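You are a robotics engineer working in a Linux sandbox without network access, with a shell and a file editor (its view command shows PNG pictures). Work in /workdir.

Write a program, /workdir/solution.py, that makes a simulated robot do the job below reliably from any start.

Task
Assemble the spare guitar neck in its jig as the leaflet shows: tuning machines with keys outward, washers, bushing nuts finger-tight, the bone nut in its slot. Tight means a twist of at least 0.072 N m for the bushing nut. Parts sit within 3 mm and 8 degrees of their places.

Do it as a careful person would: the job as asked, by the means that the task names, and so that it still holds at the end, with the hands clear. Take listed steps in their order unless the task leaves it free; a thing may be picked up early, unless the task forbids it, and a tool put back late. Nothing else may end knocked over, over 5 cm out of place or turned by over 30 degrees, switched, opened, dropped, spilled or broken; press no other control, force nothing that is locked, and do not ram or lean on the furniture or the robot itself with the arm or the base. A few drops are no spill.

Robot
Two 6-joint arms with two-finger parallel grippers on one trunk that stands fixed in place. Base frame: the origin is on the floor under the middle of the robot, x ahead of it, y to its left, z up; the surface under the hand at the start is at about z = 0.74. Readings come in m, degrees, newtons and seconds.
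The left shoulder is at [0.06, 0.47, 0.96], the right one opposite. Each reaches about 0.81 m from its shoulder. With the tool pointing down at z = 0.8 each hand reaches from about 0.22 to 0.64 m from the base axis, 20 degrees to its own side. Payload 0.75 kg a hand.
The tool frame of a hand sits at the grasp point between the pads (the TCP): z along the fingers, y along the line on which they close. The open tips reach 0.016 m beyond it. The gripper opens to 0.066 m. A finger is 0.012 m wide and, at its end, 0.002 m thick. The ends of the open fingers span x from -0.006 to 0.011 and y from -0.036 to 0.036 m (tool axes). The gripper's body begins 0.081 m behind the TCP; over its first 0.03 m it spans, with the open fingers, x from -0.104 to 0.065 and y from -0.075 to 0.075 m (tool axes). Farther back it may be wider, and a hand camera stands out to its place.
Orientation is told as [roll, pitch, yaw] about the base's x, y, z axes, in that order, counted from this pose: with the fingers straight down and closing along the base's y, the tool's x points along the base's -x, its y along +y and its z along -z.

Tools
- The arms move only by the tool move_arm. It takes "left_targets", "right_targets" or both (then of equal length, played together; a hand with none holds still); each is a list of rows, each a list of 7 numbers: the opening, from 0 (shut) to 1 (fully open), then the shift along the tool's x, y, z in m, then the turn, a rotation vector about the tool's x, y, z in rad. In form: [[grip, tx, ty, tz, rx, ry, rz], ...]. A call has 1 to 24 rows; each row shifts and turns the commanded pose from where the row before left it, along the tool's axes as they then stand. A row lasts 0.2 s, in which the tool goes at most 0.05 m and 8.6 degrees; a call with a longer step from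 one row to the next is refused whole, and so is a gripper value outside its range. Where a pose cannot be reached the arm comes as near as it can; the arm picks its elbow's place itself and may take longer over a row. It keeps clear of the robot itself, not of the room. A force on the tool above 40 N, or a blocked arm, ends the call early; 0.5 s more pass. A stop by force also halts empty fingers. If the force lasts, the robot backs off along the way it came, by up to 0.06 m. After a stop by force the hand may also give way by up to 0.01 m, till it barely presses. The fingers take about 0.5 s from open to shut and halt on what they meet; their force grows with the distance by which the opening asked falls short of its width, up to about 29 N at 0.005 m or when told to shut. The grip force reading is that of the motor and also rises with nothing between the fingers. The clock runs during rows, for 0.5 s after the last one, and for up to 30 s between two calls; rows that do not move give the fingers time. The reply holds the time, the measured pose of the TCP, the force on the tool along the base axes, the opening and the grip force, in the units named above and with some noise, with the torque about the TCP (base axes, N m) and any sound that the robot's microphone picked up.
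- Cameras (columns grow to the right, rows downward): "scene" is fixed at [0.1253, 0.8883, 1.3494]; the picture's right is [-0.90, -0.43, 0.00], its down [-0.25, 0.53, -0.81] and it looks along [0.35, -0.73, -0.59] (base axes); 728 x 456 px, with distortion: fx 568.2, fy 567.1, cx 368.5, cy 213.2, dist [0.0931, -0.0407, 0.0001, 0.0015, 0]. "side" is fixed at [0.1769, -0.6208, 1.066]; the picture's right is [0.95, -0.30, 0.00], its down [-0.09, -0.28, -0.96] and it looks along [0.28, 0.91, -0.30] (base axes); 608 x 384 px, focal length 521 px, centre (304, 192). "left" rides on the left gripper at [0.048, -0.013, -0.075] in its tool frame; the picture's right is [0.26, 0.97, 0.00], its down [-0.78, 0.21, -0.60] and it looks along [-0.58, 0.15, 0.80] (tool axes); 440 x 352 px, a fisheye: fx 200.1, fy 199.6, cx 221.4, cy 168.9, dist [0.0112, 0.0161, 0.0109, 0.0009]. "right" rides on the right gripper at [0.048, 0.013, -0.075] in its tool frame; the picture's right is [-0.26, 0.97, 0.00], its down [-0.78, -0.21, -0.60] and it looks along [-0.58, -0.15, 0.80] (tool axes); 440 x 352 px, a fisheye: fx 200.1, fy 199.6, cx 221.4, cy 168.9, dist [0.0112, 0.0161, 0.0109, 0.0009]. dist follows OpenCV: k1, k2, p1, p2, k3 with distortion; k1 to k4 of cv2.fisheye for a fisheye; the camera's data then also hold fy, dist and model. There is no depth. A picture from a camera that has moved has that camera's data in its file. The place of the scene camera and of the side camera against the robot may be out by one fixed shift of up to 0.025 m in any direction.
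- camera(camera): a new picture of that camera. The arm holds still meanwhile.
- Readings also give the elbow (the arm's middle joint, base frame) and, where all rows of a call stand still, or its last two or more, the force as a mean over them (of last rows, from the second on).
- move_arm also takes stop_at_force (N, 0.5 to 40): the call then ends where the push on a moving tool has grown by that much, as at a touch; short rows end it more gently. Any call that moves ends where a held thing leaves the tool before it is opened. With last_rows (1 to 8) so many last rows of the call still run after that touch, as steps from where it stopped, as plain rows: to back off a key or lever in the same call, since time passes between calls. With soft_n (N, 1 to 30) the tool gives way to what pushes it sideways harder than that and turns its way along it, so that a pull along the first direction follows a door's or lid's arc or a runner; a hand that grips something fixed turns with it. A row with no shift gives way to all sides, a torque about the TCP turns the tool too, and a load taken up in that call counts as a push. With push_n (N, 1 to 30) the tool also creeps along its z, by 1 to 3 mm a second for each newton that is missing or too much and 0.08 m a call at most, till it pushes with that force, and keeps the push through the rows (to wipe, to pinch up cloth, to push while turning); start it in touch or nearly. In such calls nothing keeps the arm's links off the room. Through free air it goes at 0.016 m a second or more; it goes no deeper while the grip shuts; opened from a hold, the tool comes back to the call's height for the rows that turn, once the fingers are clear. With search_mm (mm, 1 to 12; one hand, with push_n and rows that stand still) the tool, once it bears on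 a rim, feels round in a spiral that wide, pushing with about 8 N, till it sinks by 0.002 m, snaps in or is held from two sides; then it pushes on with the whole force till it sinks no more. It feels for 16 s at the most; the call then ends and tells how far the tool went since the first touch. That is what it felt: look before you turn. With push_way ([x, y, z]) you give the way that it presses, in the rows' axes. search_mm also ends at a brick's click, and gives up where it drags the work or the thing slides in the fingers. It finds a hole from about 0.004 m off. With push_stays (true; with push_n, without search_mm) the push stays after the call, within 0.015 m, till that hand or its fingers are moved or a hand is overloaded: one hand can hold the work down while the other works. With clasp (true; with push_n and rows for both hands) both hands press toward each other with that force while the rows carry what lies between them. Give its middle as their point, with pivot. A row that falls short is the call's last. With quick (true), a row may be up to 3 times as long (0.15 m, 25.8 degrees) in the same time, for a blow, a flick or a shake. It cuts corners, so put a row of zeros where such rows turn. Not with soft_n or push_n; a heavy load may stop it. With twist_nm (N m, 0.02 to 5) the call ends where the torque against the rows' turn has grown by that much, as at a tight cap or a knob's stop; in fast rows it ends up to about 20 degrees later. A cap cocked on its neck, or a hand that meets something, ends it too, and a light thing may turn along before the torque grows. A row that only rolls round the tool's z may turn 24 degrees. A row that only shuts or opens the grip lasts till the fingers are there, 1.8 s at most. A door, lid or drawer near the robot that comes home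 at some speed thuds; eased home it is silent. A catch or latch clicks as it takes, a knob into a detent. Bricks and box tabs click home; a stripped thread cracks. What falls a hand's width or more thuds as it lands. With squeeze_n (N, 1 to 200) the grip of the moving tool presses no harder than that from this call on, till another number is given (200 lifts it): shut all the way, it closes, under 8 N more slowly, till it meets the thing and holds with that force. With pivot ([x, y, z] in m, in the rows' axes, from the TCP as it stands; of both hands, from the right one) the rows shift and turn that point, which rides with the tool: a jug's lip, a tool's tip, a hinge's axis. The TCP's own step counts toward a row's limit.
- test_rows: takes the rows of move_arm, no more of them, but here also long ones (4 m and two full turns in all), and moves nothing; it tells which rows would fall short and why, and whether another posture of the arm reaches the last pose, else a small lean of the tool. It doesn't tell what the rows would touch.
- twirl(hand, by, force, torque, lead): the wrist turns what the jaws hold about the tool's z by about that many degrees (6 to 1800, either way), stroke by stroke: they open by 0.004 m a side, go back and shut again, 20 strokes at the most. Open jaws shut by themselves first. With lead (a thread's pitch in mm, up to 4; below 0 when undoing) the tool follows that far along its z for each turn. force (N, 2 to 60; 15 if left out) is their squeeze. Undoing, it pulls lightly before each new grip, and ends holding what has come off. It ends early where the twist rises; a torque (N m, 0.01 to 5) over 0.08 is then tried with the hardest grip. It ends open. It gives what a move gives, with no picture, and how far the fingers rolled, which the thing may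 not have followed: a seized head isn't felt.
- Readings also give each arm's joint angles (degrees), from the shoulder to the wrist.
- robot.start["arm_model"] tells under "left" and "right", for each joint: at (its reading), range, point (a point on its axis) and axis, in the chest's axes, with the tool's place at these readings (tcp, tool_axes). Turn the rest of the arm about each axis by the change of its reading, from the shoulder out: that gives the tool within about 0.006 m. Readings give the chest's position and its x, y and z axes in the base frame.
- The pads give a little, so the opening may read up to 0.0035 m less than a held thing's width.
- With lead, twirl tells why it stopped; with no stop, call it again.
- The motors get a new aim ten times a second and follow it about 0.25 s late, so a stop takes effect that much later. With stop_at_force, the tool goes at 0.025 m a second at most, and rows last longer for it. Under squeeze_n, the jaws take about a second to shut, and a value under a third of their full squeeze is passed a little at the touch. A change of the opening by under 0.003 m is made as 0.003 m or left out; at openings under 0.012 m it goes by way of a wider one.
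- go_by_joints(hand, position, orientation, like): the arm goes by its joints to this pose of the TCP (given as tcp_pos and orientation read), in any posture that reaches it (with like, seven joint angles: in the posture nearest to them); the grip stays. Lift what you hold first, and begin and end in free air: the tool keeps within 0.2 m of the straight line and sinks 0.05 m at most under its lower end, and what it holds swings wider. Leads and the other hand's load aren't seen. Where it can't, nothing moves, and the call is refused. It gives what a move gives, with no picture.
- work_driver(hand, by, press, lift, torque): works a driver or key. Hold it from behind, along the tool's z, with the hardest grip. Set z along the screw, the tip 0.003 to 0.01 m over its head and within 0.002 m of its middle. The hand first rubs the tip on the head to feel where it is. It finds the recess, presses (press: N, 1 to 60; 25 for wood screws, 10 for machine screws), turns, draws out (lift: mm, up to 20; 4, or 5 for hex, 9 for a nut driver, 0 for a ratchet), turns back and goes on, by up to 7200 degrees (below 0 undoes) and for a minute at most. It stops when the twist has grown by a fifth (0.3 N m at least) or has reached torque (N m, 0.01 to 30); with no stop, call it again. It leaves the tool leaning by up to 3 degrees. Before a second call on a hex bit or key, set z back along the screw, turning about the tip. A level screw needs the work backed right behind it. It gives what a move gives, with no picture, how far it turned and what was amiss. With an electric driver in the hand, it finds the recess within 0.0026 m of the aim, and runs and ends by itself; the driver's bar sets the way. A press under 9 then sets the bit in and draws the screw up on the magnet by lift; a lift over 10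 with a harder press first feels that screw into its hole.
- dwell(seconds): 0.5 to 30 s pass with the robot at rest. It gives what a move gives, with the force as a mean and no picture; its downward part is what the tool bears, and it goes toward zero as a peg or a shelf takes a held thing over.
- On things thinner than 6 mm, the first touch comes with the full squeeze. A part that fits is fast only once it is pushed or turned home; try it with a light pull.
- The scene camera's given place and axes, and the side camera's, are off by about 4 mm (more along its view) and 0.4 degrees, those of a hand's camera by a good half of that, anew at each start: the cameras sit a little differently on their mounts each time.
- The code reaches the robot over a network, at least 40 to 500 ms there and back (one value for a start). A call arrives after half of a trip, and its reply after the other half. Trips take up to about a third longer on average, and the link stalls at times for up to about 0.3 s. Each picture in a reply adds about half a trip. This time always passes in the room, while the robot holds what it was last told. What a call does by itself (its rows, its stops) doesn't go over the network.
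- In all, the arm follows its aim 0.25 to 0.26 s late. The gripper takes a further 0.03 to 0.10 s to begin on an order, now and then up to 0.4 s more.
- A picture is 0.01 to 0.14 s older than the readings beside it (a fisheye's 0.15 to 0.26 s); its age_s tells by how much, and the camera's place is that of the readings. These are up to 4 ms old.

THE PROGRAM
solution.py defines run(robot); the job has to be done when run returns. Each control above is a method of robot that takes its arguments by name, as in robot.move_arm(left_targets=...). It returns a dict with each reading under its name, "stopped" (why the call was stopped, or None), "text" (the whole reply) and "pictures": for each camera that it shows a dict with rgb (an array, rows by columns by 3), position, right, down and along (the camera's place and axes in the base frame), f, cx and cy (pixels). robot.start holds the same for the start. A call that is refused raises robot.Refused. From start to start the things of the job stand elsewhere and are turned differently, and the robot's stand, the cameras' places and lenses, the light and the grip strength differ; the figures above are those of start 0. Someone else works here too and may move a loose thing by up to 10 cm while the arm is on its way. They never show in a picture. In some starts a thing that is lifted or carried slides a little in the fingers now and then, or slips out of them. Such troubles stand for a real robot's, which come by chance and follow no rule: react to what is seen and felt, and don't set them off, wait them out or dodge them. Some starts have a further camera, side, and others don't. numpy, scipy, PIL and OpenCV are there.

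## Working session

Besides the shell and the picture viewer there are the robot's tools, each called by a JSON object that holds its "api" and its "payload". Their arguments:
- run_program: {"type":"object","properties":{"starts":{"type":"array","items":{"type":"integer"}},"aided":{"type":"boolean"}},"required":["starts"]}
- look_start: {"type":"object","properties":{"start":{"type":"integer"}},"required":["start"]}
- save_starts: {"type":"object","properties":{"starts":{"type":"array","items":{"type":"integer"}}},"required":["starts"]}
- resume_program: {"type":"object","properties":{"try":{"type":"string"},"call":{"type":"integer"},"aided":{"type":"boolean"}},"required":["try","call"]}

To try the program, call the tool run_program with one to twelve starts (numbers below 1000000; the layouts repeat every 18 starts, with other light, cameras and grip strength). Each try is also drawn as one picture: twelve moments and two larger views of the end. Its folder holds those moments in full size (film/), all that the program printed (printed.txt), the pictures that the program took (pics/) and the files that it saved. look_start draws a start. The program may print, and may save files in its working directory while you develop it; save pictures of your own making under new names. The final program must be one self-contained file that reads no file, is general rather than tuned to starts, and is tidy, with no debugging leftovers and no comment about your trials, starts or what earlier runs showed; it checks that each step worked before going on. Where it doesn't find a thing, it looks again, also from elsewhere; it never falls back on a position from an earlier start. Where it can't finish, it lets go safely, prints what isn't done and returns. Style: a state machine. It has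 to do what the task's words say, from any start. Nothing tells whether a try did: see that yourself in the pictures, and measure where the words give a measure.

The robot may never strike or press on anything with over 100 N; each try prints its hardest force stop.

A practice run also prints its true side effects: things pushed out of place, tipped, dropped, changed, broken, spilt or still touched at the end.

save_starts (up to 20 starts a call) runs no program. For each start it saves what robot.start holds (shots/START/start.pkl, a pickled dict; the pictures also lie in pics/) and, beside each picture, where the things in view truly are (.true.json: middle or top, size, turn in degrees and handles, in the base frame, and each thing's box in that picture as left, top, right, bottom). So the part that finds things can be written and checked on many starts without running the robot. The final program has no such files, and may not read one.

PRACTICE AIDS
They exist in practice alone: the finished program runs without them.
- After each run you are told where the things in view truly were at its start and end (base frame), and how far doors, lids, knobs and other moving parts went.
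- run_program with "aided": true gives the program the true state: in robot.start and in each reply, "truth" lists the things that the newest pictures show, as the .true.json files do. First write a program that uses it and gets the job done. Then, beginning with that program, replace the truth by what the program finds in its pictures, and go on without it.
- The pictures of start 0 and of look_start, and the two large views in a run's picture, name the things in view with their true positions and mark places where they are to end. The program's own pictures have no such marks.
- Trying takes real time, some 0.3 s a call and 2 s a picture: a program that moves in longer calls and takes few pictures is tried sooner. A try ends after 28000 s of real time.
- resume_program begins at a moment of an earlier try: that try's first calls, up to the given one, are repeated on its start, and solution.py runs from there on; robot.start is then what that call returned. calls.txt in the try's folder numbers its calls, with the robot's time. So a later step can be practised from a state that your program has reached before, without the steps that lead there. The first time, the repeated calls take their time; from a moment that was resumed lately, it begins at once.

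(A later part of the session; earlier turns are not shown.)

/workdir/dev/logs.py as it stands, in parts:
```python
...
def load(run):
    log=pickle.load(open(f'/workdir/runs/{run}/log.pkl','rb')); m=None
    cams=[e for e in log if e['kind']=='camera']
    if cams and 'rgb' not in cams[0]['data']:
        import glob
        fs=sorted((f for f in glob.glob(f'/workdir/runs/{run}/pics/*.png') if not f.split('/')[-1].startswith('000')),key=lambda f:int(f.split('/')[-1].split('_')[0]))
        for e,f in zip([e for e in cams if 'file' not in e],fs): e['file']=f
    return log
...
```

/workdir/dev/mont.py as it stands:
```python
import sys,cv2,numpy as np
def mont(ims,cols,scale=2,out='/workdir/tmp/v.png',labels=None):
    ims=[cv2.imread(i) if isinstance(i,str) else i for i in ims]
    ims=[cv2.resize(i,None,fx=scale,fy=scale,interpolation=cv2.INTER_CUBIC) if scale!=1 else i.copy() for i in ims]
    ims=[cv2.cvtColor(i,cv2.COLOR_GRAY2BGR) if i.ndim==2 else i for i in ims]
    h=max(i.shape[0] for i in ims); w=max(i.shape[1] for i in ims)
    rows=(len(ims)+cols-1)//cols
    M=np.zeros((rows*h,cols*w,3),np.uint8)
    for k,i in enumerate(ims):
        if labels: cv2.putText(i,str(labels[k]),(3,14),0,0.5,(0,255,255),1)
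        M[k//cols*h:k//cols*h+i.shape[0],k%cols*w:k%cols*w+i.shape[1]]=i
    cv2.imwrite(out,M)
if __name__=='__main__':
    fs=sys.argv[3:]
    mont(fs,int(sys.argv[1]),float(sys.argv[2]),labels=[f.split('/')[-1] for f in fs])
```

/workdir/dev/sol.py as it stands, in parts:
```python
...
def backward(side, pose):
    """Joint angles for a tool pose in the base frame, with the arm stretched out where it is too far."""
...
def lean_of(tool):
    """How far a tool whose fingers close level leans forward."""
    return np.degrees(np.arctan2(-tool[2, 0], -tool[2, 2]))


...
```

View /workdir/runs/062_start372/film.png

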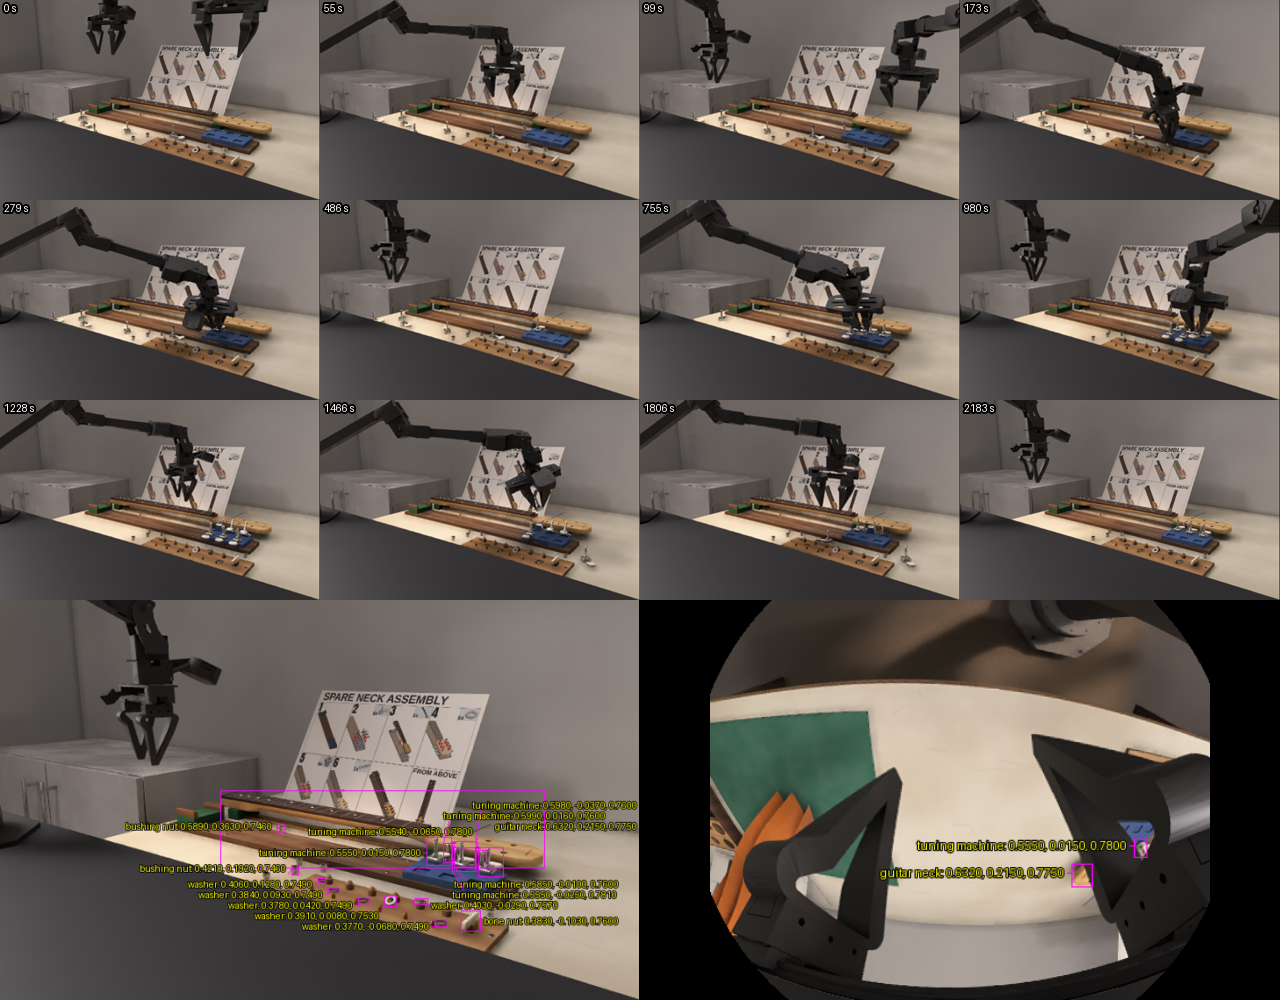

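```bash
cd /workdir && for s in 372 373 376; do echo "=== $s"; grep -n -E "^[0-9]+ (neck|TROUBLE|== state)" runs/062_start$s/debug.txt | awk '/neck/{f=1} f' | cut -c1-200 | head -48; done
```

```text
=== 372
196:597 neck [116.1  -0.2  -9.3] [ 0.1  0.1 -0.1] [ 92  98  63  97  75 105]
197:610 neck [111.6   0.4  -5.3] [ 0.2 -2.  -0.3] [93 99  0  1 41 97]
198:616 neck [114.3   1.4  34. ] [0.7 3.1 0.1] [82 97 59 91 81 99]
199:618 TROUBLE neck Stopped('stopped in row 3 (left hand): the force on the tool passed its limit at 40 N (the readings are from after the stop); the commanded pose is now the measured one')
200:618 == state (14, 'recover', 1) t=1076
201:626 == state (14, 'search', 1) t=1090
214:637 TROUBLE neck Trouble('a tuning machine does not stand flat in its pocket')
215:637 == state (17, 'recover', 2) t=1111
216:639 == state (17, 'search', 2) t=1114
218:662 == state (17, 'orient', 2) t=1184
219:662 TROUBLE machines Missing('a tuning machine is not in sight')
221:721 == state (17, 'machines', 3) t=1289
230:741 == state (18, 'machines', 3) t=1347
239:761 == state (19, 'machines', 3) t=1375
258:813 == state (18, 'machines', 3) t=1487
267:836 == state (19, 'machines', 3) t=1523
284:882 TROUBLE machines Trouble('a tuning machine does not stand flat in its pocket')
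285:882 == state (19, 'recover', 4) t=1592
286:884 == state (19, 'search', 4) t=1595
287:902 == state (19, 'orient', 4) t=1638
288:902 TROUBLE machines Missing('a tuning machine is not in sight')
289:962 == state (19, 'machines', 5) t=1741
290:962 TROUBLE machines Missing('a tuning machine is not in sight')
292:1021 == state (19, 'machines', 6) t=1850
313:1079 == state (18, 'machines', 6) t=1977
330:1118 == state (17, 'machines', 6) t=2047
331:1118 TROUBLE machines Trouble('no tuning machine can be brought to its place')
332:1120 == state (17, 'search', 7) t=2050
334:1160 == state (17, 'orient', 7) t=2159
335:1160 TROUBLE machines Missing('a tuning machine is not in sight')
=== 373
165:427 neck [116.1  -0.2  -9.5] [ 0.1  0.2 -0.1] [111 115  62  95  80 104]
166:440 neck [115.9  -0.3   1.8] [ 0.   0.6 -0.3] [100 104   0   1  18 100]
167:446 neck [108.7   3.8  10.4] [ 1.2  2.2 -0.2] [100 106  62  95  23 109]
168:448 TROUBLE neck Stopped('stopped in row 2 (left hand): the force on the tool passed its limit at 40 N (the readings are from after the stop); the commanded pose is now the measured one')
169:448 == state (14, 'recover', 1) t=807
170:456 == state (14, 'search', 1) t=822
183:474 neck [115.3   1.1  -9.7] [0.1 0.3 0. ] [110 114  61  97  77 100]
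184:487 neck [117.2   1.8   4.4] [-0.4 -0.1 -0. ] [104 109  71 103  61  91]
185:493 neck [112.7   3.4  41.1] [ 0.4  3.6 -0.1] [ 95 108   0   1  44  74]
186:499 neck [-0.7 -0.1 39.1] [ 1.7 -2.2 -0.1] [ 61  83 138 157  58  93]
187:506 neck [-2.1  0.8 30.3] [ 1.8  0.4 -0. ] [ 64  78  53  85 132 164]
188:512 neck [-0.5  0.8 42.1] [ 1.9 -0.1 -0.1] [ 27  79 102 160   0   1]
189:517 neck [-1.1 -1.3 41.9] [ 1.8 -1.6 -0.1] [45 68  0  1  0  1]
190:517 TROUBLE neck Trouble('the neck is not where it should be')
191:517 == state (14, 'recover', 2) t=934
192:525 == state (14, 'search', 2) t=951
205:544 neck [112.4   0.8  -9.5] [ 0.1  0.5 -0.4] [104 108  68  97  81 106]
206:557 neck [111.4   2.8   0.3] [-0.1  1.6 -0.3] [ 98 102   0   1  16  99]
207:563 neck [112.4   2.6  37.9] [ 0.3  0.1 -0.2] [ 91 107  69  89  16  76]
208:569 neck [-0.   1.1 41.9] [2.  0.6 0. ] [ 45  88 120 157  56  86]
209:575 neck [-2.5 -0.7 32.8] [ 1.3  0.5 -0.2] [80 90 51 82  0  1]
210:581 neck [-3.5  0.3 44.9] [ 1.3  0.4 -0.4] [ 55  99 119 157  24 101]
211:587 neck [ 0.6  1.1 32.6] [1.4 0.  0.3] [68 84 48 74  0  1]
212:594 neck [-0.2 -1.  19.5] [1.5 0.  0. ] [ 89 103 129 150  41  62]
213:600 neck [0.6 1.2 9.2] [ 1.4 -0.2  0.1] [ 91 103  50  62   0   1]
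214:606 neck [-0.5  1.4  4.9] [0.  0.3 0. ] [ 87 106 125 153  45  57]
215:612 neck [0.4 0.5 2.7] [ 0.6 -0.2 -0.1] [ 83 106  50  61 121 153]
216:618 neck [0.7 0.5 2.3] [ 1.   0.2 -0.2] [ 84 109 129 151  50  62]
217:624 neck [-0.1  0.3  2.4] [ 0.9 -0.2 -0.3] [ 87 111  42  57 122 149]
218:630 neck [0.5 0.4 2.1] [ 1.   0.4 -0.1] [ 97 115 115 151  48  57]
219:640 neck [0.4 1.4 0.4] [ 0.1  0.3 -0.1] [ 62 113  46  59 109 145]
220:651 neck heights [0.5 0.6]
221:651 == state (13, 'washers', 0) t=1198
232:674 == state (12, 'washers', 0) t=1233
243:696 == state (11, 'washers', 0) t=1263
254:724 == state (10, 'washers', 0) t=1300
265:746 == state (9, 'washers', 0) t=1329
276:768 == state (8, 'washers', 0) t=1356
283:782 TROUBLE washers Stopped('stopped in row 7 (right hand): the held thing left the tool; the commanded pose is now the measured one')
284:782 == state (8, 'recover', 1) t=1375
285:786 == state (8, 'search', 1) t=1380
287:790 == state (8, 'orient', 1) t=1385
298:819 == state (7, 'washers', 0) t=1426
350:959 == state (6, 'nuts', 0) t=1804
402:1102 == state (5, 'nuts', 0) t=2183
454:1248 == state (4, 'nuts', 0) t=2568
506:1391 == state (3, 'nuts', 0) t=2946
576:1580 == state (2, 'nuts', 0) t=3422
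=== 376
188:491 neck [115.5   0.1  -9.2] [ 0.  -0.1 -0.2] [109 114  61  97  71 104]
189:504 neck [115.6  -0.8  -0.5] [ 0.1  0.3 -0.3] [ 93 106   0   1  19  95]
190:510 neck [116.9   3.3  36.9] [ 0.4  0.2 -0. ] [ 84 106  64  90   7  71]
191:517 neck [-2.4  1.1 39.6] [ 1.8  0.7 -0.1] [ 70  83 133 155  56  99]
192:523 neck [-3.4  1.1 29.7] [ 1.8  0.8 -0. ] [ 87  94  57  83 113 165]
193:529 neck [ 0.1 -0.8 44.8] [ 1.5 -0.   0.1] [ 45  91 105 153   0   1]
194:535 neck [ 1.5  1.  33.8] [2.  0.3 0.2] [26 80 35 78  0  1]
195:540 neck [ 0.6  1.8 31.7] [2.6 0.2 0. ] [ 21  73  42 162  37  70]
196:540 TROUBLE neck Trouble('the neck is not where it should be')
197:540 == state (14, 'recover', 1) t=889
198:548 == state (14, 'search', 1) t=904
211:567 neck [116.2   2.1  -8.8] [-0.   0.1  0.2] [ 98 107  61  97  69  99]
212:580 neck [117.9   3.7   2.4] [-0.3 -0.5  0.2] [ 97 108  46  95  17 100]
213:586 neck [117.1  -0.6  50.4] [-0.1 -0.   0.1] [ 88 107  75  87  41  65]
214:588 TROUBLE neck Stopped('stopped in row 3 (left hand): the force on the tool passed its limit at 40 N (the readings are from after the stop); the commanded pose is now the measured one')
215:588 == state (14, 'recover', 2) t=973
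216:596 == state (14, 'search', 2) t=987
229:614 neck [117.4   2.2  -9.3] [ 0.  -0.2  0.3] [108 113  62  97  66  96]
230:627 neck [118.8   4.    2.9] [-0.5 -0.8  0.4] [ 95 109   0   1  52  92]
231:633 neck [115.4   1.3  41.7] [0.3 1.  0.1] [ 87 111  68  88   3  69]
232:639 neck [-1.1  1.8 40.3] [ 1.6  0.7 -0. ] [ 80  91 121 153  47  92]
233:645 neck [ 1.8  1.1 33.1] [1.7 0.7 0.5] [69 84 59 83  0  1]
234:652 neck [-0.9  2.5 38.9] [1.8 0.2 0.2] [ 79  94 125 149  55 102]
235:658 neck [-1.8 -0.4 34.6] [ 1.8  0.3 -0. ] [ 73  86  62  94 132 163]
236:664 neck [-1.   0.1 41.1] [ 2.2 -0.1 -0.3] [ 36  79  76 159   0   1]
237:670 neck [ 1.3  1.9 31.3] [1.5 0.2 0.3] [ 78  96  61  92 113 161]
238:676 neck [ 1.8  0.1 44.3] [ 1.7 -0.2  0.2] [ 34  81 121 155  42  95]
239:682 neck [ 0.9  1.  33.1] [ 1.5 -0.3  0.2] [ 83  98  51  75 146 166]
240:688 neck [ 1.6  0.6 23.5] [1.1 0.1 0.3] [ 92 105 111 164  14  70]
241:695 neck [-2.4  0.6  6.9] [ 1.6 -0.  -0.1] [ 93 106  47  75 108 155]
242:701 neck [ 0.5 -2.   5.8] [ 0.1 -0.1  0. ] [ 96 105 106 156  48  61]
243:707 neck [ 1.  -0.1  5.4] [ 0.2 -0.1  0.2] [ 97 111  49  65 113 155]
244:713 neck [0.3 0.2 1.8] [0.8 0.4 0.1] [ 96 112 103 153  44  61]
245:722 neck [0.3 0.2 0.3] [ 0.1  0.3 -0. ] [ 56 120  47  59 107 143]
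246:733 neck heights [0.4 1. ]
247:733 == state (13, 'washers', 0) t=1232
253:752 TROUBLE washers Stopped('stopped in row 3 (right hand): the held thing left the tool; the commanded pose is now the measured one')
254:752 == state (13, 'recover', 1) t=1256
255:756 == state (13, 'search', 1) t=1262
257:760 == state (13, 'orient', 1) t=1266
268:788 == state (12, 'washers', 0) t=1300
279:816 == state (11, 'washers', 0) t=1331
285:833 TROUBLE washers Trouble('the fingers have missed a washer')
286:833 == state (11, 'recover', 1) t=1350
287:838 == state (11, 'search', 1) t=1356
289:843 == state (11, 'orient', 1) t=1366
300:867 == state (10, 'washers', 0) t=1400
311:894 == state (9, 'washers', 0) t=1433
```

```bash
cd /workdir && cat tmp/c3.py tmp/k.py dev/pp.py; cat src/d_arm.py
```

```text
from logs import *
import sys
run=sys.argv[1]; lo,hi=int(sys.argv[2]),int(sys.argv[3])
log=load(run)
for e in log:
    if 'n' in e and lo<=e['n']<=hi and 'pose' in e and e['kind']=='move_arm':
        s=e['side']; T=e['pose']; c=carry(T,TIP_CORNERS)[0]
        print(e['n'],s,'corner',c.round(1),'lean',round(lean_of(T),1),'F',e['reply'][s+'_ft_force'],'w',e['reply'][s+'_gripper_width'],'j',np.degrees(e['joints']).round(1))
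from logs import *
import sys
log=load(sys.argv[1])
for e in log:
    if int(sys.argv[2])<=e.get('n',-1)<=int(sys.argv[3]):
        s=e.get('side') or 'left'; r=e['reply']
        print(e['n'],e['kind'],'t=%.1f'%e['clock'],s,[len(v) for k,v in e['args'].items() if k.endswith('targets')],carry(e.get('tool',e['pose']),TIP).round(1) if 'pose' in e else '',r.get(s+'_gripper_width'),r.get(s+'_gripper_force'),r.get(s+'_ft_force'),[l for l in (e.get('text') or '').split('\n') if 'sound' in l or 'stopped' in l])
import sys,glob,cv2,numpy as np
from mont import mont
def picmap(run):
    fs=sorted((f for f in glob.glob(f'/workdir/runs/{run}/pics/*.png') if not f.split('/')[-1].startswith('000')),key=lambda f:int(f.split('/')[-1].split('_')[0]))
    ns=[int(l.split()[0]) for l in open(f'/workdir/runs/{run}/calls.txt') if l.split() and l.split()[-1]=='camera']
    return dict(zip(ns[-len(fs):],fs))
if __name__=='__main__':
    m=picmap(sys.argv[1]); ns=[int(a) for a in sys.argv[4:]]
    mont([m[n] for n in ns],int(sys.argv[2]),float(sys.argv[3]),labels=ns)


# ---------------------------------------------------------------- moving an arm

SAFE_HEIGHT, APPROACH = 80.0, 15.0
SHORTEST_REACH, LONGEST_REACH = 140.0, 597.0
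GAZE = np.array([-0.2, 0.0, 0.98])
ROW_SHIFT, ROW_TURN = 42.0, np.radians(7.8)


class Friction:
    """How far each joint comes to rest from its command, by its load and the way it last went; learnt as it goes."""

    def __init__(self):
        self.terms = np.radians([(0, 0, -0.28, 0), (0, 0.14, -0.28, -0.058), (0, 0.14, -0.3, -0.058),
                                 (0, 0.7, -0.2, 0), (0, 0.7, -0.22, 0), (0, 0.7, -0.35, 0)])
        spreads = np.radians([(0.1, 0, 0.1, 0)] + [(0.2, 0.02, 0.15, 0.015)] * 2 + [(0.1, 0.3, 0.1, 0.1)] * 3)
        self.covariance = np.array([np.diag(spread ** 2) for spread in spreads])

    @staticmethod
    def _features(torques, ways):
        return np.c_[np.ones(6), torques, ways, ways * np.abs(torques)]

    def lag(self, torques, ways):
        return (self.terms * self._features(torques, ways)).sum(1)

    def learn(self, torques, ways, lag, moved):
        surprise = np.clip(lag - self.lag(torques, ways), -0.006, 0.006)
        for joint, features in enumerate(self._features(torques, ways)):
            if moved[joint]:
                covariance = self.covariance[joint] + np.diag(np.radians([0.02, 0, 0.01, 0]) ** 2)
                gain = covariance @ features / (features @ covariance @ features + np.radians(0.08) ** 2)
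                self.terms[joint] += gain * surprise[joint]
                self.covariance[joint] = covariance - np.outer(gain, features @ covariance)


class Arm:
    """One arm, moved by the true pose of its tool in the world.

    While it has a load, held is that load's pose in the hand and width what the fingers read when they took it.
    """

    SLACK = np.radians([0.02, 0.02, 0.04, 0.12, 0.1, 0.2])
    RAMP = np.radians([0.3, 0.3, 0.5, 0.6, 0.6, 1.0])

    def __init__(self, robot, side, calibration):
        self.robot, self.side, self.calibration = robot, side, calibration
        self.friction, self.ways = Friction(), np.zeros(6)
        self.command, self.grip = read_pose(robot.start, side), 1.0
        self.load, self.held, self.width, self.calls = None, np.eye(4), 0.0, 0
        self._note(robot.start)

    def _note(self, reply):
        self.reply = reply
        self.aimed = self.joints = backward(self.side, read_pose(reply, self.side))
        self.opening = 1000 * reply[self.side + '_gripper_width']

    @property
    def pose(self):
        return self.calibration.tool(self.side, self.joints)

    @property
    def load_pose(self):
        return self.pose @ self.held

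    def reads(self, widths):
        return widths[0] < self.opening < widths[1]

    def seize(self, load, held):
        self.load, self.held, self.width = load, held, self.opening

    def holds(self):
        return self.load is not None and abs(self.opening - self.width) < 2.5

    def reaches(self, pose, strain=0.0):
        if self.stretch(pose) > LONGEST_REACH + strain:
            return False
        corners = carry(self.calibration.to_base(self.side) @ pose, HAND_CORNERS) - shoulder(self.side)
        in_stand = (corners @ (1, 0, 0.6) < 43) & (corners[:, 2] < -92)
        if in_stand.any() or norm(corners[:, :2]).min() < SHORTEST_REACH:
            return False
        joints = self.calibration.joints(self.side, pose, exact=False)
        return bool((joints > JOINT_RANGE[:, 0]).all() and (joints < JOINT_RANGE[:, 1] + strain / 170).all())

    def stretch(self, pose):
        """Distance from the shoulder to the wrist."""
        return norm(pose[:3, 3] - HAND_LENGTH * pose[:3, 2] - self.calibration.shoulder(self.side))

    def bearing(self, point):
        """Direction from the shoulder to a point, seen from above."""
        way = np.asarray(point)[:2] - self.calibration.shoulder(self.side)[:2]
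        return np.degrees(np.arctan2(way[1], way[0]))

    def least_lean(self, poses_for):
        """The smallest lean of the tool with which it reaches all the poses that poses_for gives for that lean."""
        return next((lean for lean in range(0, 46, 2) if all(map(self.reaches, poses_for(lean)))), np.inf)

    def within_reach(self, pose):
        """The pose, drawn toward the shoulder as far as the arm's length asks."""
        excess = max(self.stretch(pose) - LONGEST_REACH, 0.0)
        way = pose[:3, 3] - HAND_LENGTH * pose[:3, 2] - self.calibration.shoulder(self.side)
        return shift(*-1.05 * excess * way[:2] / norm(way[:2])) @ pose

    def rows_to(self, commands, opening=None):
        """Rows that take the command through these joint angles, split where a step is too long."""
        self.grip = self.grip if opening is None else opening / FULL_OPENING
        rows = []
        for joints in commands:
            start, whole = self.command, step_between(self.command, forward(self.side, joints))
            count = int(max(norm(whole[:3]) / ROW_SHIFT, norm(whole[3:]) / ROW_TURN)) + 1
            for index in range(1, count + 1):
                pose = nudge(start, whole * index / count)
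                step = step_between(np.eye(4), inverse(self.command) @ pose)
                rows.append([self.grip, *map(float, step[:3] / 1000), *map(float, step[3:])])
                self.command = pose
        return rows

    def still(self, count):
        return [[self.grip, 0.0, 0.0, 0.0, 0.0, 0.0, 0.0]] * count

    def send(self, rows, **options):
        for first in range(0, len(rows), 24):
            self.calls += 1
            try:
                self._note(self.robot.move_arm(**{self.side + '_targets': rows[first:first + 24]}, **options))
            except self.robot.Refused:
                self.stay()
                raise
            if self.reply['stopped']:
                reason = self.reply['stopped']
                self.stay()
                raise Stopped(reason)

    def stay(self):
        """Command the arm to remain where it is, without pressing on anything."""
        self.ways = np.zeros(6)
        lag = self.friction.lag(self.calibration.torques(self.side, self.joints), self.ways)
        try:
            self.anchor(forward(self.side, self.joints - lag))
        except self.robot.Refused:
            self.command = read_pose(self.reply, self.side)

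    def anchor(self, command):
        """Give the robot the command in absolute terms, so that both sides agree on it."""
        angles = Rotation.from_matrix(command[:3, :3] @ DOWN[:3, :3].T).as_euler('xyz', degrees=True)
        self._note(self.robot.go_by_joints(hand=self.side, position=[float(value) for value in command[:3, 3] / 1000],
                                           orientation=[float(angle) for angle in angles],
                                           like=self.reply[self.side + '_joint angles']))
        self.command, self.calls = command, 0

    def commands_for(self, path, onward=False):
        """Commands under which the joints, with their sag and friction, read as on this path.

        On an onward move, joints that keep their direction also keep the lag that they have.
        """
        held, commands = self.aimed, []
        rest = held - backward(self.side, self.command) - self.friction.lag(self.calibration.torques(self.side, held), self.ways)
        for joints in path:
            change = joints - held
            steady = (change * self.ways > 0) & (onward | (rest == 0))
            moving = steady | (np.abs(change) > self.SLACK)
            self.ways = np.where(moving, np.sign(change), self.ways)
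            held, rest = np.where(moving, joints, held), np.where(moving & ~steady, 0.0, rest)
            commands.append(held - self.friction.lag(self.calibration.torques(self.side, held), self.ways) - rest)
        return commands

    def follow(self, path, opening=None, free=True, pause=1, lead=0, **options):
        """Take the joints along a path, lead rows after the fingers. A move through free air teaches the friction."""
        before, rows = self.joints, self.rows_to(self.commands_for(path), opening)
        self.send(self.still(lead) + rows + self.still(pause), **options)
        if free:
            self._learn(before)
        else:
            self.aimed = path[-1]

    def _learn(self, before):
        self.friction.learn(self.calibration.torques(self.side, self.joints), self.ways,
                            self.joints - backward(self.side, self.command),
                            (self.joints - before) * self.ways > 3 * self.SLACK)

    def line(self, start, end, pace=30.0):
        """Joint angles along a straight line between two poses, pace mm apart at the most."""
        step = step_between(start, end)
        count = int(max(norm(step[:3]) / pace, norm(step[3:]) / np.radians(pace / 4.5))) + 1
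        return [self.calibration.joints(self.side, self.within_reach(nudge(start, step * index / count)))
                for index in range(1, count + 1)]

    def eased(self, path):
        """The path with a slow end, which makes the joints come to rest alike each time."""
        change = path[-1] - (path[-2] if len(path) > 1 else self.aimed)
        ramp = np.clip(change, -self.RAMP, self.RAMP)
        return path[:-1] + [path[-1] - ramp * share for share in (1, 2 / 3, 1 / 3, 0)]

    def slide(self, pose, opening=None, pace=30.0):
        self.follow(self.eased(self.line(self.calibration.tool(self.side, self.aimed), pose, pace)), opening)

    def work(self, poses, opening=None, pace=4.0, **options):
        """Aim the tool along poses while it touches something; the soft joints press by what it falls short."""
        starts = [self.calibration.tool(self.side, self.aimed)] + poses[:-1]
        path = [joints for start, end in zip(starts, poses) for joints in self.line(start, end, pace)]
        self.follow(path, opening, False, **options)

    def sink(self, pose, pace=2.0):
        """Go on slowly, straight down from a landing."""
        path = self.line(shift(z=(self.pose - pose)[2, 3]) @ pose, pose, pace)
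        self.send(self.rows_to(self.commands_for(path, onward=True)) + self.still(1))

    def standoff(self, pose, height=APPROACH, point=TIP):
        """A pose above this one, turned about a point of the tool so that every joint has to move on the way down.

        Joints that have just moved some way come to rest most alike. Down on the table, the turn does not add to a
        large roll of the forearm.
        """
        centre = carry(pose, point)
        way = -1 if centre[2] < 15 and self.calibration.joints(self.side, pose, exact=False)[3] > np.radians(25) else 1
        axis = carry(turn(Z, self.bearing(centre)), (way, -1, way))
        return shift(*centre + height * Z) @ turn(axis, 0.2 * height) @ shift(*-centre) @ pose

    def glide(self, pose, free=True):
        """A short move, which the robot makes in one smooth sweep."""
        before, commands = self.joints, self.commands_for([self.calibration.joints(self.side, pose)])
        try:
            self.anchor(forward(self.side, commands[0]))
            self.send(self.still(1))
        except self.robot.Refused:
            self.send(self.rows_to(commands) + self.still(1))
        if free:
            self._learn(before)

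    def approach(self, pose, point=TIP):
        """Come to rest just above a pose, with every joint already on its way there."""
        if self.stretch(pose) > LONGEST_REACH + 6:
            raise Trouble(f'the {self.side} arm does not reach that far')
        first = self.standoff(pose, APPROACH, point)
        if norm(step_between(self.pose, first) * [1, 1, 1, 200, 200, 200]) > 5:
            self.glide(first)
        self.glide(self.standoff(pose, APPROACH / 2, point))

    def land(self, pose, tolerance=0.7, press=0.0, tries=4):
        """Come down on a pose from above, anew till the readings put the fingertips within tolerance.

        With press, the tool aims that much deeper, so as to be sure to touch what lies there.
        """
        aim = shift(z=-press) @ pose
        for attempt in range(tries):
            self.approach(aim)
            self.glide(aim, free=False)
            miss = carry(self.pose, TIP) - carry(pose, TIP)
            if norm([miss[0], miss[1], 0.5 * (miss[2] - np.clip(miss[2], -press, 0))]) < tolerance * (1 + attempt / 4):
                break
            aim = shift(*-0.4 * np.clip(miss, -2, 2) * [1, 1, not press and miss[2] < 2]) @ aim
        return miss

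    def bulk(self, pose):
        """Points on the outside of the hand and its load."""
        points = hand_points(self.side, round(self.opening))[0]
        return carry(pose, points if self.load is None else np.r_[points, carry(self.held, self.load.corners)])

    def aloft(self, pose):
        """The pose, raised till the hand and its load pass over everything on the table."""
        return self.within_reach(shift(z=max(SAFE_HEIGHT - self.bulk(pose)[:, 2].min(), 0.0)) @ pose)

    def sweep(self, start, end, pace):
        """Poses through which the tool passes when each joint turns evenly from one pose to another."""
        first, last = (self.calibration.joints(self.side, pose) for pose in (start, end))
        count = int(max(norm(end[:3, 3] - start[:3, 3]) / pace, np.abs(last - first).max() / np.radians(pace / 5))) + 1
        return [self.calibration.tool(self.side, joints) for joints in np.linspace(first, last, count + 1)]

    def pass_through(self, poses, heights, goal, opening, pace):
        """Go straight up or down to the first height, over these poses at their heights, and straight on to a goal."""
        if self.calls > 12 and abs(heights[0] - self.pose[2, 3]) < 1:
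            self.anchor(self.command)
        poses = [self.within_reach(shift(z=height - pose[2, 3]) @ pose) for pose, height in zip(poses, heights)]
        path = self.line(self.pose, poses[0], pace) if abs(heights[0] - self.pose[2, 3]) > 1 else []
        path += [self.calibration.joints(self.side, pose) for pose in poses[1:]]
        if abs(heights[-1] - goal[2, 3]) > 1:
            path += self.line(poses[-1], goal, 0.6 * pace)
        self.follow(self.eased(path), opening)

    def travel(self, goal, opening=None, pace=36.0):
        """Go up, across at a safe height and down to a pose."""
        start, end = self.aloft(self.pose), self.aloft(goal)
        poses = self.sweep(start, end, pace)
        heights = np.maximum([self.aloft(pose)[2, 3] for pose in poses], np.linspace(start[2, 3], end[2, 3], len(poses)))
        self.pass_through(poses, heights, goal, opening, pace)

    def bear(self, mass):
        """From now on the hand carries this mass in kg."""
        self.calibration.loads[self.side] = mass
        self.ways = np.zeros(6)

    def gazing(self, point, distance, yaw, lean):
        """The pose of a leaning tool from which its camera sees a point between the fingers."""
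        tool = pointing(yaw, lean)
        return shift(*point - carry(tool, self.calibration.mount(self.side)[:3, 3] + distance * GAZE)) @ tool

    def vantage(self, point, distance, yaw):
        """A pose from which the camera sees a point as steeply and as near that yaw as it can."""
        turned = wrap(self.bearing(point) - yaw)
        for _, share, lean in sorted((abs(lean + 8) + 0.4 * abs(share * turned), share, lean)
                                     for share in (0, 0.5, 1) for lean in range(-24, 49, 4)):
            pose = self.gazing(point, distance, yaw + share * turned, lean)
            if self.reaches(pose) and self.aloft(pose)[2, 3] < pose[2, 3] + 15:
                return self.aloft(pose)
        return None

    def watch(self, point, distance, yaw, opening=FULL_OPENING):
        """Take the camera to see a point; tells whether it could."""
        pose = self.vantage(np.asarray(point, float), distance, yaw)
        if pose is not None:
            self.travel(pose, opening)
        return pose is not None

    def set_opening(self, opening, **options):
        self.grip = opening / FULL_OPENING
        self.send(self.still(3), **options)

    def picture(self):
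        picture = Picture(self.robot.camera(camera=self.side)['pictures'][self.side])
        picture.side, picture.joints, picture.opening = self.side, self.joints, self.opening
        picture.pose = self.calibration.camera(self.side, self.joints)
        hide_fingers(picture, self.pose, self.opening)
        return picture
```

```bash
cd /workdir && cat > tmp/n1.py <<'E'
from logs import *
import sys
run=sys.argv[1]; lo,hi=int(sys.argv[2]),int(sys.argv[3])
log=load(run)
for e in log:
    if 'n' in e and lo<=e['n']<=hi and e['kind']!='camera' and e.get('side')=='left':
        s='left'; T=e['pose']; r=e['reply']
        print(e['n'],e['kind'][:4],'t=%.1f'%e['clock'],len(e['args'].get('left_targets',[])),'tcp',T[:3,3].round(1),'lean',round(lean_of(T),1),'F',r[s+'_ft_force'],'M',r[s+'_wrist_torque'],'w',r[s+'_gripper_width'],r[s+'_gripper_force'],'j',np.degrees(e['joints']).round(1),'cmd',np.degrees(backward('left',e['command'])).round(1), (r.get('stopped') or '')[:40])
E
dev/py tmp/n1.py 062_start372 588 626; echo; dev/py tmp/n1.py 062_start373 428 452; echo;  dev/py tmp/n1.py 062_start376 570 592
```

```text
588 move t=1030.0 6 tcp [ -5.3  36.4 104.1] lean 27.9 F [10.3, -12.9, -3.5] M [0.0, 0.04, -0.06] w 0.0659 0.1 j [-52.7  57.8  41.3  25.4  64.3 -62.5] cmd [-52.9  55.3  41.4  25.8  63.8 -62.8] 
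591 move t=1037.2 1 tcp [116.5 268.   84.1] lean 28.1 F [-5.8, 1.2, 2.8] M [0.07, 0.05, 0.01] w 0.0659 0.0 j [-13.7  60.8  39.4 -27.1  74.   80.3] cmd [-13.6  60.1  39.  -27.4  74.   80.5] 
598 go_b t=1049.5 0 tcp [115.  264.9  55.8] lean 26.4 F [16.7, -4.0, -3.8] M [-0.07, 0.09, 0.01] w 0.0659 0.0 j [-15.   57.9  50.3 -26.   61.8  82.1] cmd [-15.2  55.5  50.4 -26.   61.5  82.1] 
599 move t=1050.3 1 tcp [114.9 265.1  56. ] lean 26.3 F [16.1, -4.8, -3.9] M [-0.04, 0.13, -0.04] w 0.0659 0.0 j [-15.   57.9  50.3 -25.9  61.9  82.1] cmd [-15.2  55.5  50.4 -26.   61.5  82.1] 
600 go_b t=1051.3 0 tcp [114.9 265.8  47.4] lean 27.2 F [-14.7, 3.6, 1.9] M [0.04, -0.04, 0.03] w 0.0659 0.0 j [-14.4  60.8  46.3 -27.   65.3  82.5] cmd [-14.2  60.3  45.  -27.2  65.6  82.6] 
601 move t=1052.1 1 tcp [115.4 265.8  47.8] lean 27.2 F [-14.8, 2.9, 1.9] M [0.01, -0.09, 0.02] w 0.0659 0.1 j [-14.4  60.9  46.1 -27.   65.4  82.6] cmd [-14.2  60.3  45.  -27.2  65.6  82.6] 
602 go_b t=1053.1 0 tcp [115.4 265.7  40.5] lean 27.9 F [-14.8, 3.0, 2.0] M [0.06, -0.04, 0.06] w 0.0659 0.1 j [-14.   64.2  40.9 -27.6  69.5  82.7] cmd [-13.7  64.   39.3 -28.   70.   82.6] 
603 move t=1053.9 1 tcp [115.4 265.6  40.5] lean 27.9 F [-15.9, 3.2, 2.4] M [0.05, -0.1, 0.06] w 0.0659 0.0 j [-14.   64.2  40.9 -27.6  69.5  82.7] cmd [-13.7  64.   39.3 -28.   70.   82.6] 
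604 move t=1055.3 3 tcp [115.8 265.5  40.3] lean 28.1 F [6.1, -1.2, 2.8] M [0.09, 0.37, -0.25] w 0.0451 31.8 j [-13.9  64.4  40.7 -27.8  69.5  82.8] cmd [-13.7  64.   39.3 -28.   70.   82.6] 
605 move t=1057.0 5 tcp [112.  267.3  45.5] lean 27.7 F [8.9, -2.5, -10.3] M [0.1, -0.13, -0.05] w 0.0451 32.3 j [-13.9  63.4  41.6 -27.4  70.6  82.3] cmd [-13.7  60.2  40.6 -28.   70.6  81.7] 
611 move t=1066.7 8 tcp [114.5 266.5  86.9] lean 27.4 F [-20.4, 5.3, -3.8] M [0.05, -0.15, -0.02] w 0.0451 32.4 j [-13.9  64.7  31.  -26.3  81.1  76.2] cmd [-13.5  63.   30.4 -27.2  80.8  76.4] 
618 go_b t=1076.0 0 tcp [ 94.2 271.4  47.5] lean 26.1 F [-4.5, 1.2, -5.6] M [0.08, -0.09, 0.03] w 0.0435 32.4 j [-14.   63.4  41.  -26.3  76.5  78.4] cmd [-14.   61.1  40.5 -27.1  76.3  78.7] 
619 move t=1077.1 2 tcp [ 94.2 271.3  47.6] lean 26.1 F [-4.0, 1.2, -4.8] M [0.09, -0.09, 0.02] w 0.0435 32.0 j [-14.   63.4  40.9 -26.3  76.6  78.5] cmd [-14.   61.1  40.5 -27.1  76.3  78.7] 
620 move t=1079.6 9 tcp [ 93.2 271.3 102.2] lean 26.1 F [0.9, -1.0, -9.4] M [-0.11, -0.1, -0.02] w 0.0435 31.8 j [-14.   59.3  38.6 -25.9  82.6  75.3] cmd [-14.   56.1  37.3 -26.4  82.7  75. ] 
621 move t=1081.6 7 tcp [117.3 265.8  91.7] lean 27.7 F [0.8, -0.3, -4.5] M [0.16, 0.1, 0.0] w 0.0435 32.0 j [-14.   61.1  37.1 -26.4  76.1  78.5] cmd [-14.   59.5  36.6 -27.5  75.7  79.2] 
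622 move t=1085.2 15 tcp [113.8 265.1  39. ] lean 28.1 F [-16.3, 4.7, 4.6] M [0.16, 0.29, -0.01] w 0.0435 31.3 j [-13.9  65.   39.8 -27.8  70.8  82. ] cmd [-14.   64.2  39.1 -28.5  70.   82.6] 
623 move t=1086.3 2 tcp [113.1 265.4  38.4] lean 28.4 F [20.3, -5.8, -7.0] M [-0.01, 0.11, 0.01] w 0.0435 31.5 j [-13.9  64.5  40.8 -28.2  70.1  82.5] cmd [-13.8  62.4  39.7 -28.4  70.8  82.6] 
624 move t=1087.5 3 tcp [112.5 265.5  43. ] lean 28.3 F [-3.9, 2.1, -2.1] M [-0.06, -0.09, 0.08] w 0.0659 0.1 j [-13.9  64.6  39.8 -28.   71.5  82.4] cmd [-13.8  62.4  39.7 -28.4  70.8  82.6] 
625 move t=1089.3 6 tcp [111.3 265.3  89. ] lean 28.4 F [3.0, -0.6, -3.6] M [-0.06, -0.11, -0.02] w 0.0659 0.1 j [-13.9  60.2  39.7 -27.5  75.4  80.2] cmd [-13.8  58.2  37.8 -27.6  75.8  79.6] 

428 go_b t=776.9 0 tcp [114.4 260.9  56.8] lean 13.4 F [15.8, -9.1, -4.2] M [0.01, 0.1, -0.09] w 0.0659 0.0 j [-31.4  57.9  47.   -6.9  62.1  63. ] cmd [-31.7  55.5  47.   -6.6  61.6  62.4] 
429 move t=777.8 1 tcp [115.9 261.7  56.4] lean 13.2 F [16.3, -9.2, -2.4] M [-0.01, 0.09, -0.06] w 0.0659 0.0 j [-31.4  58.   46.9  -6.4  61.9  62.3] cmd [-31.7  55.5  47.   -6.6  61.6  62.4] 
430 go_b t=778.8 0 tcp [115.4 262.4  46.3] lean 13.5 F [-14.8, 7.7, 2.3] M [0.03, -0.12, 0.05] w 0.0659 0.1 j [-30.8  60.6  43.7  -8.2  64.5  64.7] cmd [-30.5  60.2  42.1  -8.4  65.1  65.1] 
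431 move t=779.7 1 tcp [115.2 262.7  46.4] lean 13.4 F [-14.9, 7.4, 1.4] M [0.0, -0.11, 0.08] w 0.0659 0.0 j [-30.8  60.8  43.1  -8.2  65.1  64.9] cmd [-30.5  60.2  42.1  -8.4  65.1  65.1] 
432 go_b t=780.7 0 tcp [116.2 262.7  39.5] lean 13.8 F [-14.9, 8.1, 1.7] M [0.04, -0.06, 0.07] w 0.0659 0.0 j [-30.2  64.   38.1  -9.7  68.8  66.3] cmd [-29.9  63.4  37.1  -9.9  68.8  66.7] 
433 move t=781.5 1 tcp [116.6 262.6  39.9] lean 13.9 F [-15.6, 8.4, 1.6] M [0.06, -0.11, 0.1] w 0.0659 0.1 j [-30.2  64.   38.1  -9.7  68.7  66.4] cmd [-29.9  63.4  37.1  -9.9  68.8  66.7] 
434 move t=783.0 3 tcp [117.  262.2  39.5] lean 14.0 F [11.6, -7.7, 5.1] M [0.16, 0.44, -0.02] w 0.0451 25.1 j [-30.1  64.3  37.5  -9.9  69.   66.4] cmd [-29.9  63.4  37.1  -9.9  68.8  66.7] 
435 move t=784.9 6 tcp [117.4 262.7  50.6] lean 13.9 F [15.4, -8.8, -9.8] M [0.15, 0.01, -0.11] w 0.0451 24.6 j [-30.1  63.3  37.3  -9.6  70.2  66.4] cmd [-29.9  60.1  36.   -9.9  70.3  65.8] 
441 move t=796.1 8 tcp [110.5 266.   64.3] lean 12.6 F [20.5, -12.2, -17.6] M [-0.09, -0.1, -0.03] w 0.0451 24.8 j [-30.2  62.4  36.4  -9.2  74.3  65.3] cmd [-30.6  56.7  35.   -9.3  74.2  64.8] 
448 go_b t=806.9 0 tcp [104.9 266.   54. ] lean 12.0 F [14.6, -8.3, -7.1] M [0.06, 0.1, 0.05] w 0.044 22.5 j [-30.6  62.5  38.   -9.   73.6  65.1] cmd [-30.5  60.   37.2  -9.3  73.6  65.2] 
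449 move t=808.0 2 tcp [104.8 266.   53.9] lean 12.0 F [13.2, -8.3, -6.7] M [0.04, 0.07, 0.09] w 0.044 22.9 j [-30.6  62.5  38.   -9.   73.5  65.1] cmd [-30.5  60.   37.2  -9.3  73.6  65.2] 
450 move t=810.7 9 tcp [105.8 266.6 104. ] lean 12.0 F [3.6, -1.7, -8.7] M [0.05, -0.19, -0.07] w 0.044 23.5 j [-30.5  59.6  34.2  -8.6  79.9  63.6] cmd [-30.9  56.5  32.9  -8.9  80.1  63.4] 
451 move t=812.6 6 tcp [112.8 263.7  79.9] lean 13.2 F [9.3, -6.6, -3.7] M [0.19, 0.03, 0.06] w 0.044 22.5 j [-30.3  61.2  35.7  -9.2  75.1  64.9] cmd [-30.   59.   35.5  -9.4  74.7  65. ] 
452 move t=815.7 12 tcp [115.6 263.3  36.8] lean 13.8 F [7.4, -3.9, 5.1] M [0.13, 0.16, 0.09] w 0.0437 21.3 j [-30.1  64.1  38.5  -9.8  68.6  66.4] cmd [-30.   62.8  38.8  -9.8  67.5  66.6] 

570 go_b t=946.4 0 tcp [115.4 264.6  50.5] lean 13.8 F [-13.4, 6.7, 2.0] M [0.02, -0.01, 0.08] w 0.0659 0.0 j [-29.   59.   45.9 -12.8  64.   63.8] cmd [-28.7  58.5  44.6 -13.   64.3  64.2] 
571 move t=947.2 1 tcp [115.6 264.5  50.9] lean 13.8 F [-13.1, 8.4, 2.2] M [0.0, -0.05, 0.06] w 0.0659 0.0 j [-28.9  59.3  45.3 -12.8  64.5  63.9] cmd [-28.7  58.5  44.6 -13.   64.3  64.2] 
572 go_b t=948.0 0 tcp [115.4 264.9  42.4] lean 14.0 F [-13.7, 7.8, 1.8] M [0.02, -0.06, 0.07] w 0.0659 0.1 j [-28.4  62.1  41.2 -14.3  67.8  65.7] cmd [-28.2  61.6  40.1 -14.5  67.8  66. ] 
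573 move t=948.8 1 tcp [115.7 264.8  42.7] lean 14.1 F [-14.2, 7.5, 1.5] M [0.05, -0.04, 0.05] w 0.0659 0.0 j [-28.4  62.2  41.1 -14.4  67.8  65.8] cmd [-28.2  61.6  40.1 -14.5  67.8  66. ] 
574 move t=950.4 3 tcp [116.1 264.   42.6] lean 14.1 F [4.8, -3.4, 4.7] M [0.1, 0.15, 0.12] w 0.0458 20.1 j [-28.4  62.6  40.3 -14.4  68.3  65.7] cmd [-28.2  61.6  40.1 -14.5  67.8  66. ] 
575 move t=952.2 6 tcp [116.2 264.2  52.7] lean 14.1 F [5.4, -3.0, -10.2] M [-0.09, -0.07, -0.03] w 0.0458 19.6 j [-28.4  61.7  39.9 -14.3  69.5  65.5] cmd [-28.2  58.3  38.9 -14.5  69.5  65.2] 
581 move t=962.6 8 tcp [117.1 262.3 100.9] lean 14.1 F [9.5, -4.3, -6.8] M [0.0, 0.07, -0.07] w 0.0458 19.9 j [-28.5  59.3  35.2 -13.8  76.5  63.8] cmd [-28.8  56.4  34.9 -14.2  75.9  63.6] 
588 go_b t=972.9 0 tcp [ 93.1 268.3  65. ] lean 12.0 F [3.3, -0.4, -4.8] M [0.06, 0.06, -0.02] w 0.0458 19.5 j [-29.2  57.8  45.1 -13.8  72.   64. ] cmd [-29.3  55.6  44.6 -14.2  71.7  64. ] 
589 move t=973.9 2 tcp [ 93.3 268.3  63.1] lean 12.0 F [10.3, -6.4, -5.5] M [0.03, 0.07, 0.04] w 0.0458 20.5 j [-29.2  57.9  45.4 -13.8  71.6  63.9] cmd [-29.3  55.6  44.6 -14.2  71.7  64. ] 
590 move t=976.1 8 tcp [ 91.2 269.9 101.3] lean 11.7 F [8.0, -3.8, -10.6] M [-0.1, -0.02, 0.08] w 0.0458 19.9 j [-29.2  55.1  43.3 -13.5  76.9  62.6] cmd [-29.3  51.9  41.4 -13.8  77.2  62.5] 
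591 move t=978.1 7 tcp [115.9 263.1  94.6] lean 13.6 F [-3.6, 2.4, -2.1] M [0.09, 0.04, 0.06] w 0.0458 20.2 j [-28.6  60.1  35.  -13.5  76.5  64. ] cmd [-28.3  58.3  34.9 -14.1  75.8  64.3] 
592 move t=981.8 15 tcp [116.2 264.2  41.7] lean 14.0 F [3.3, -2.1, 4.0] M [0.2, 0.11, 0.03] w 0.0456 20.1 j [-28.4  62.9  39.7 -14.2  68.7  65.7] cmd [-28.3  62.   39.1 -14.6  68.4  66. ] 
```

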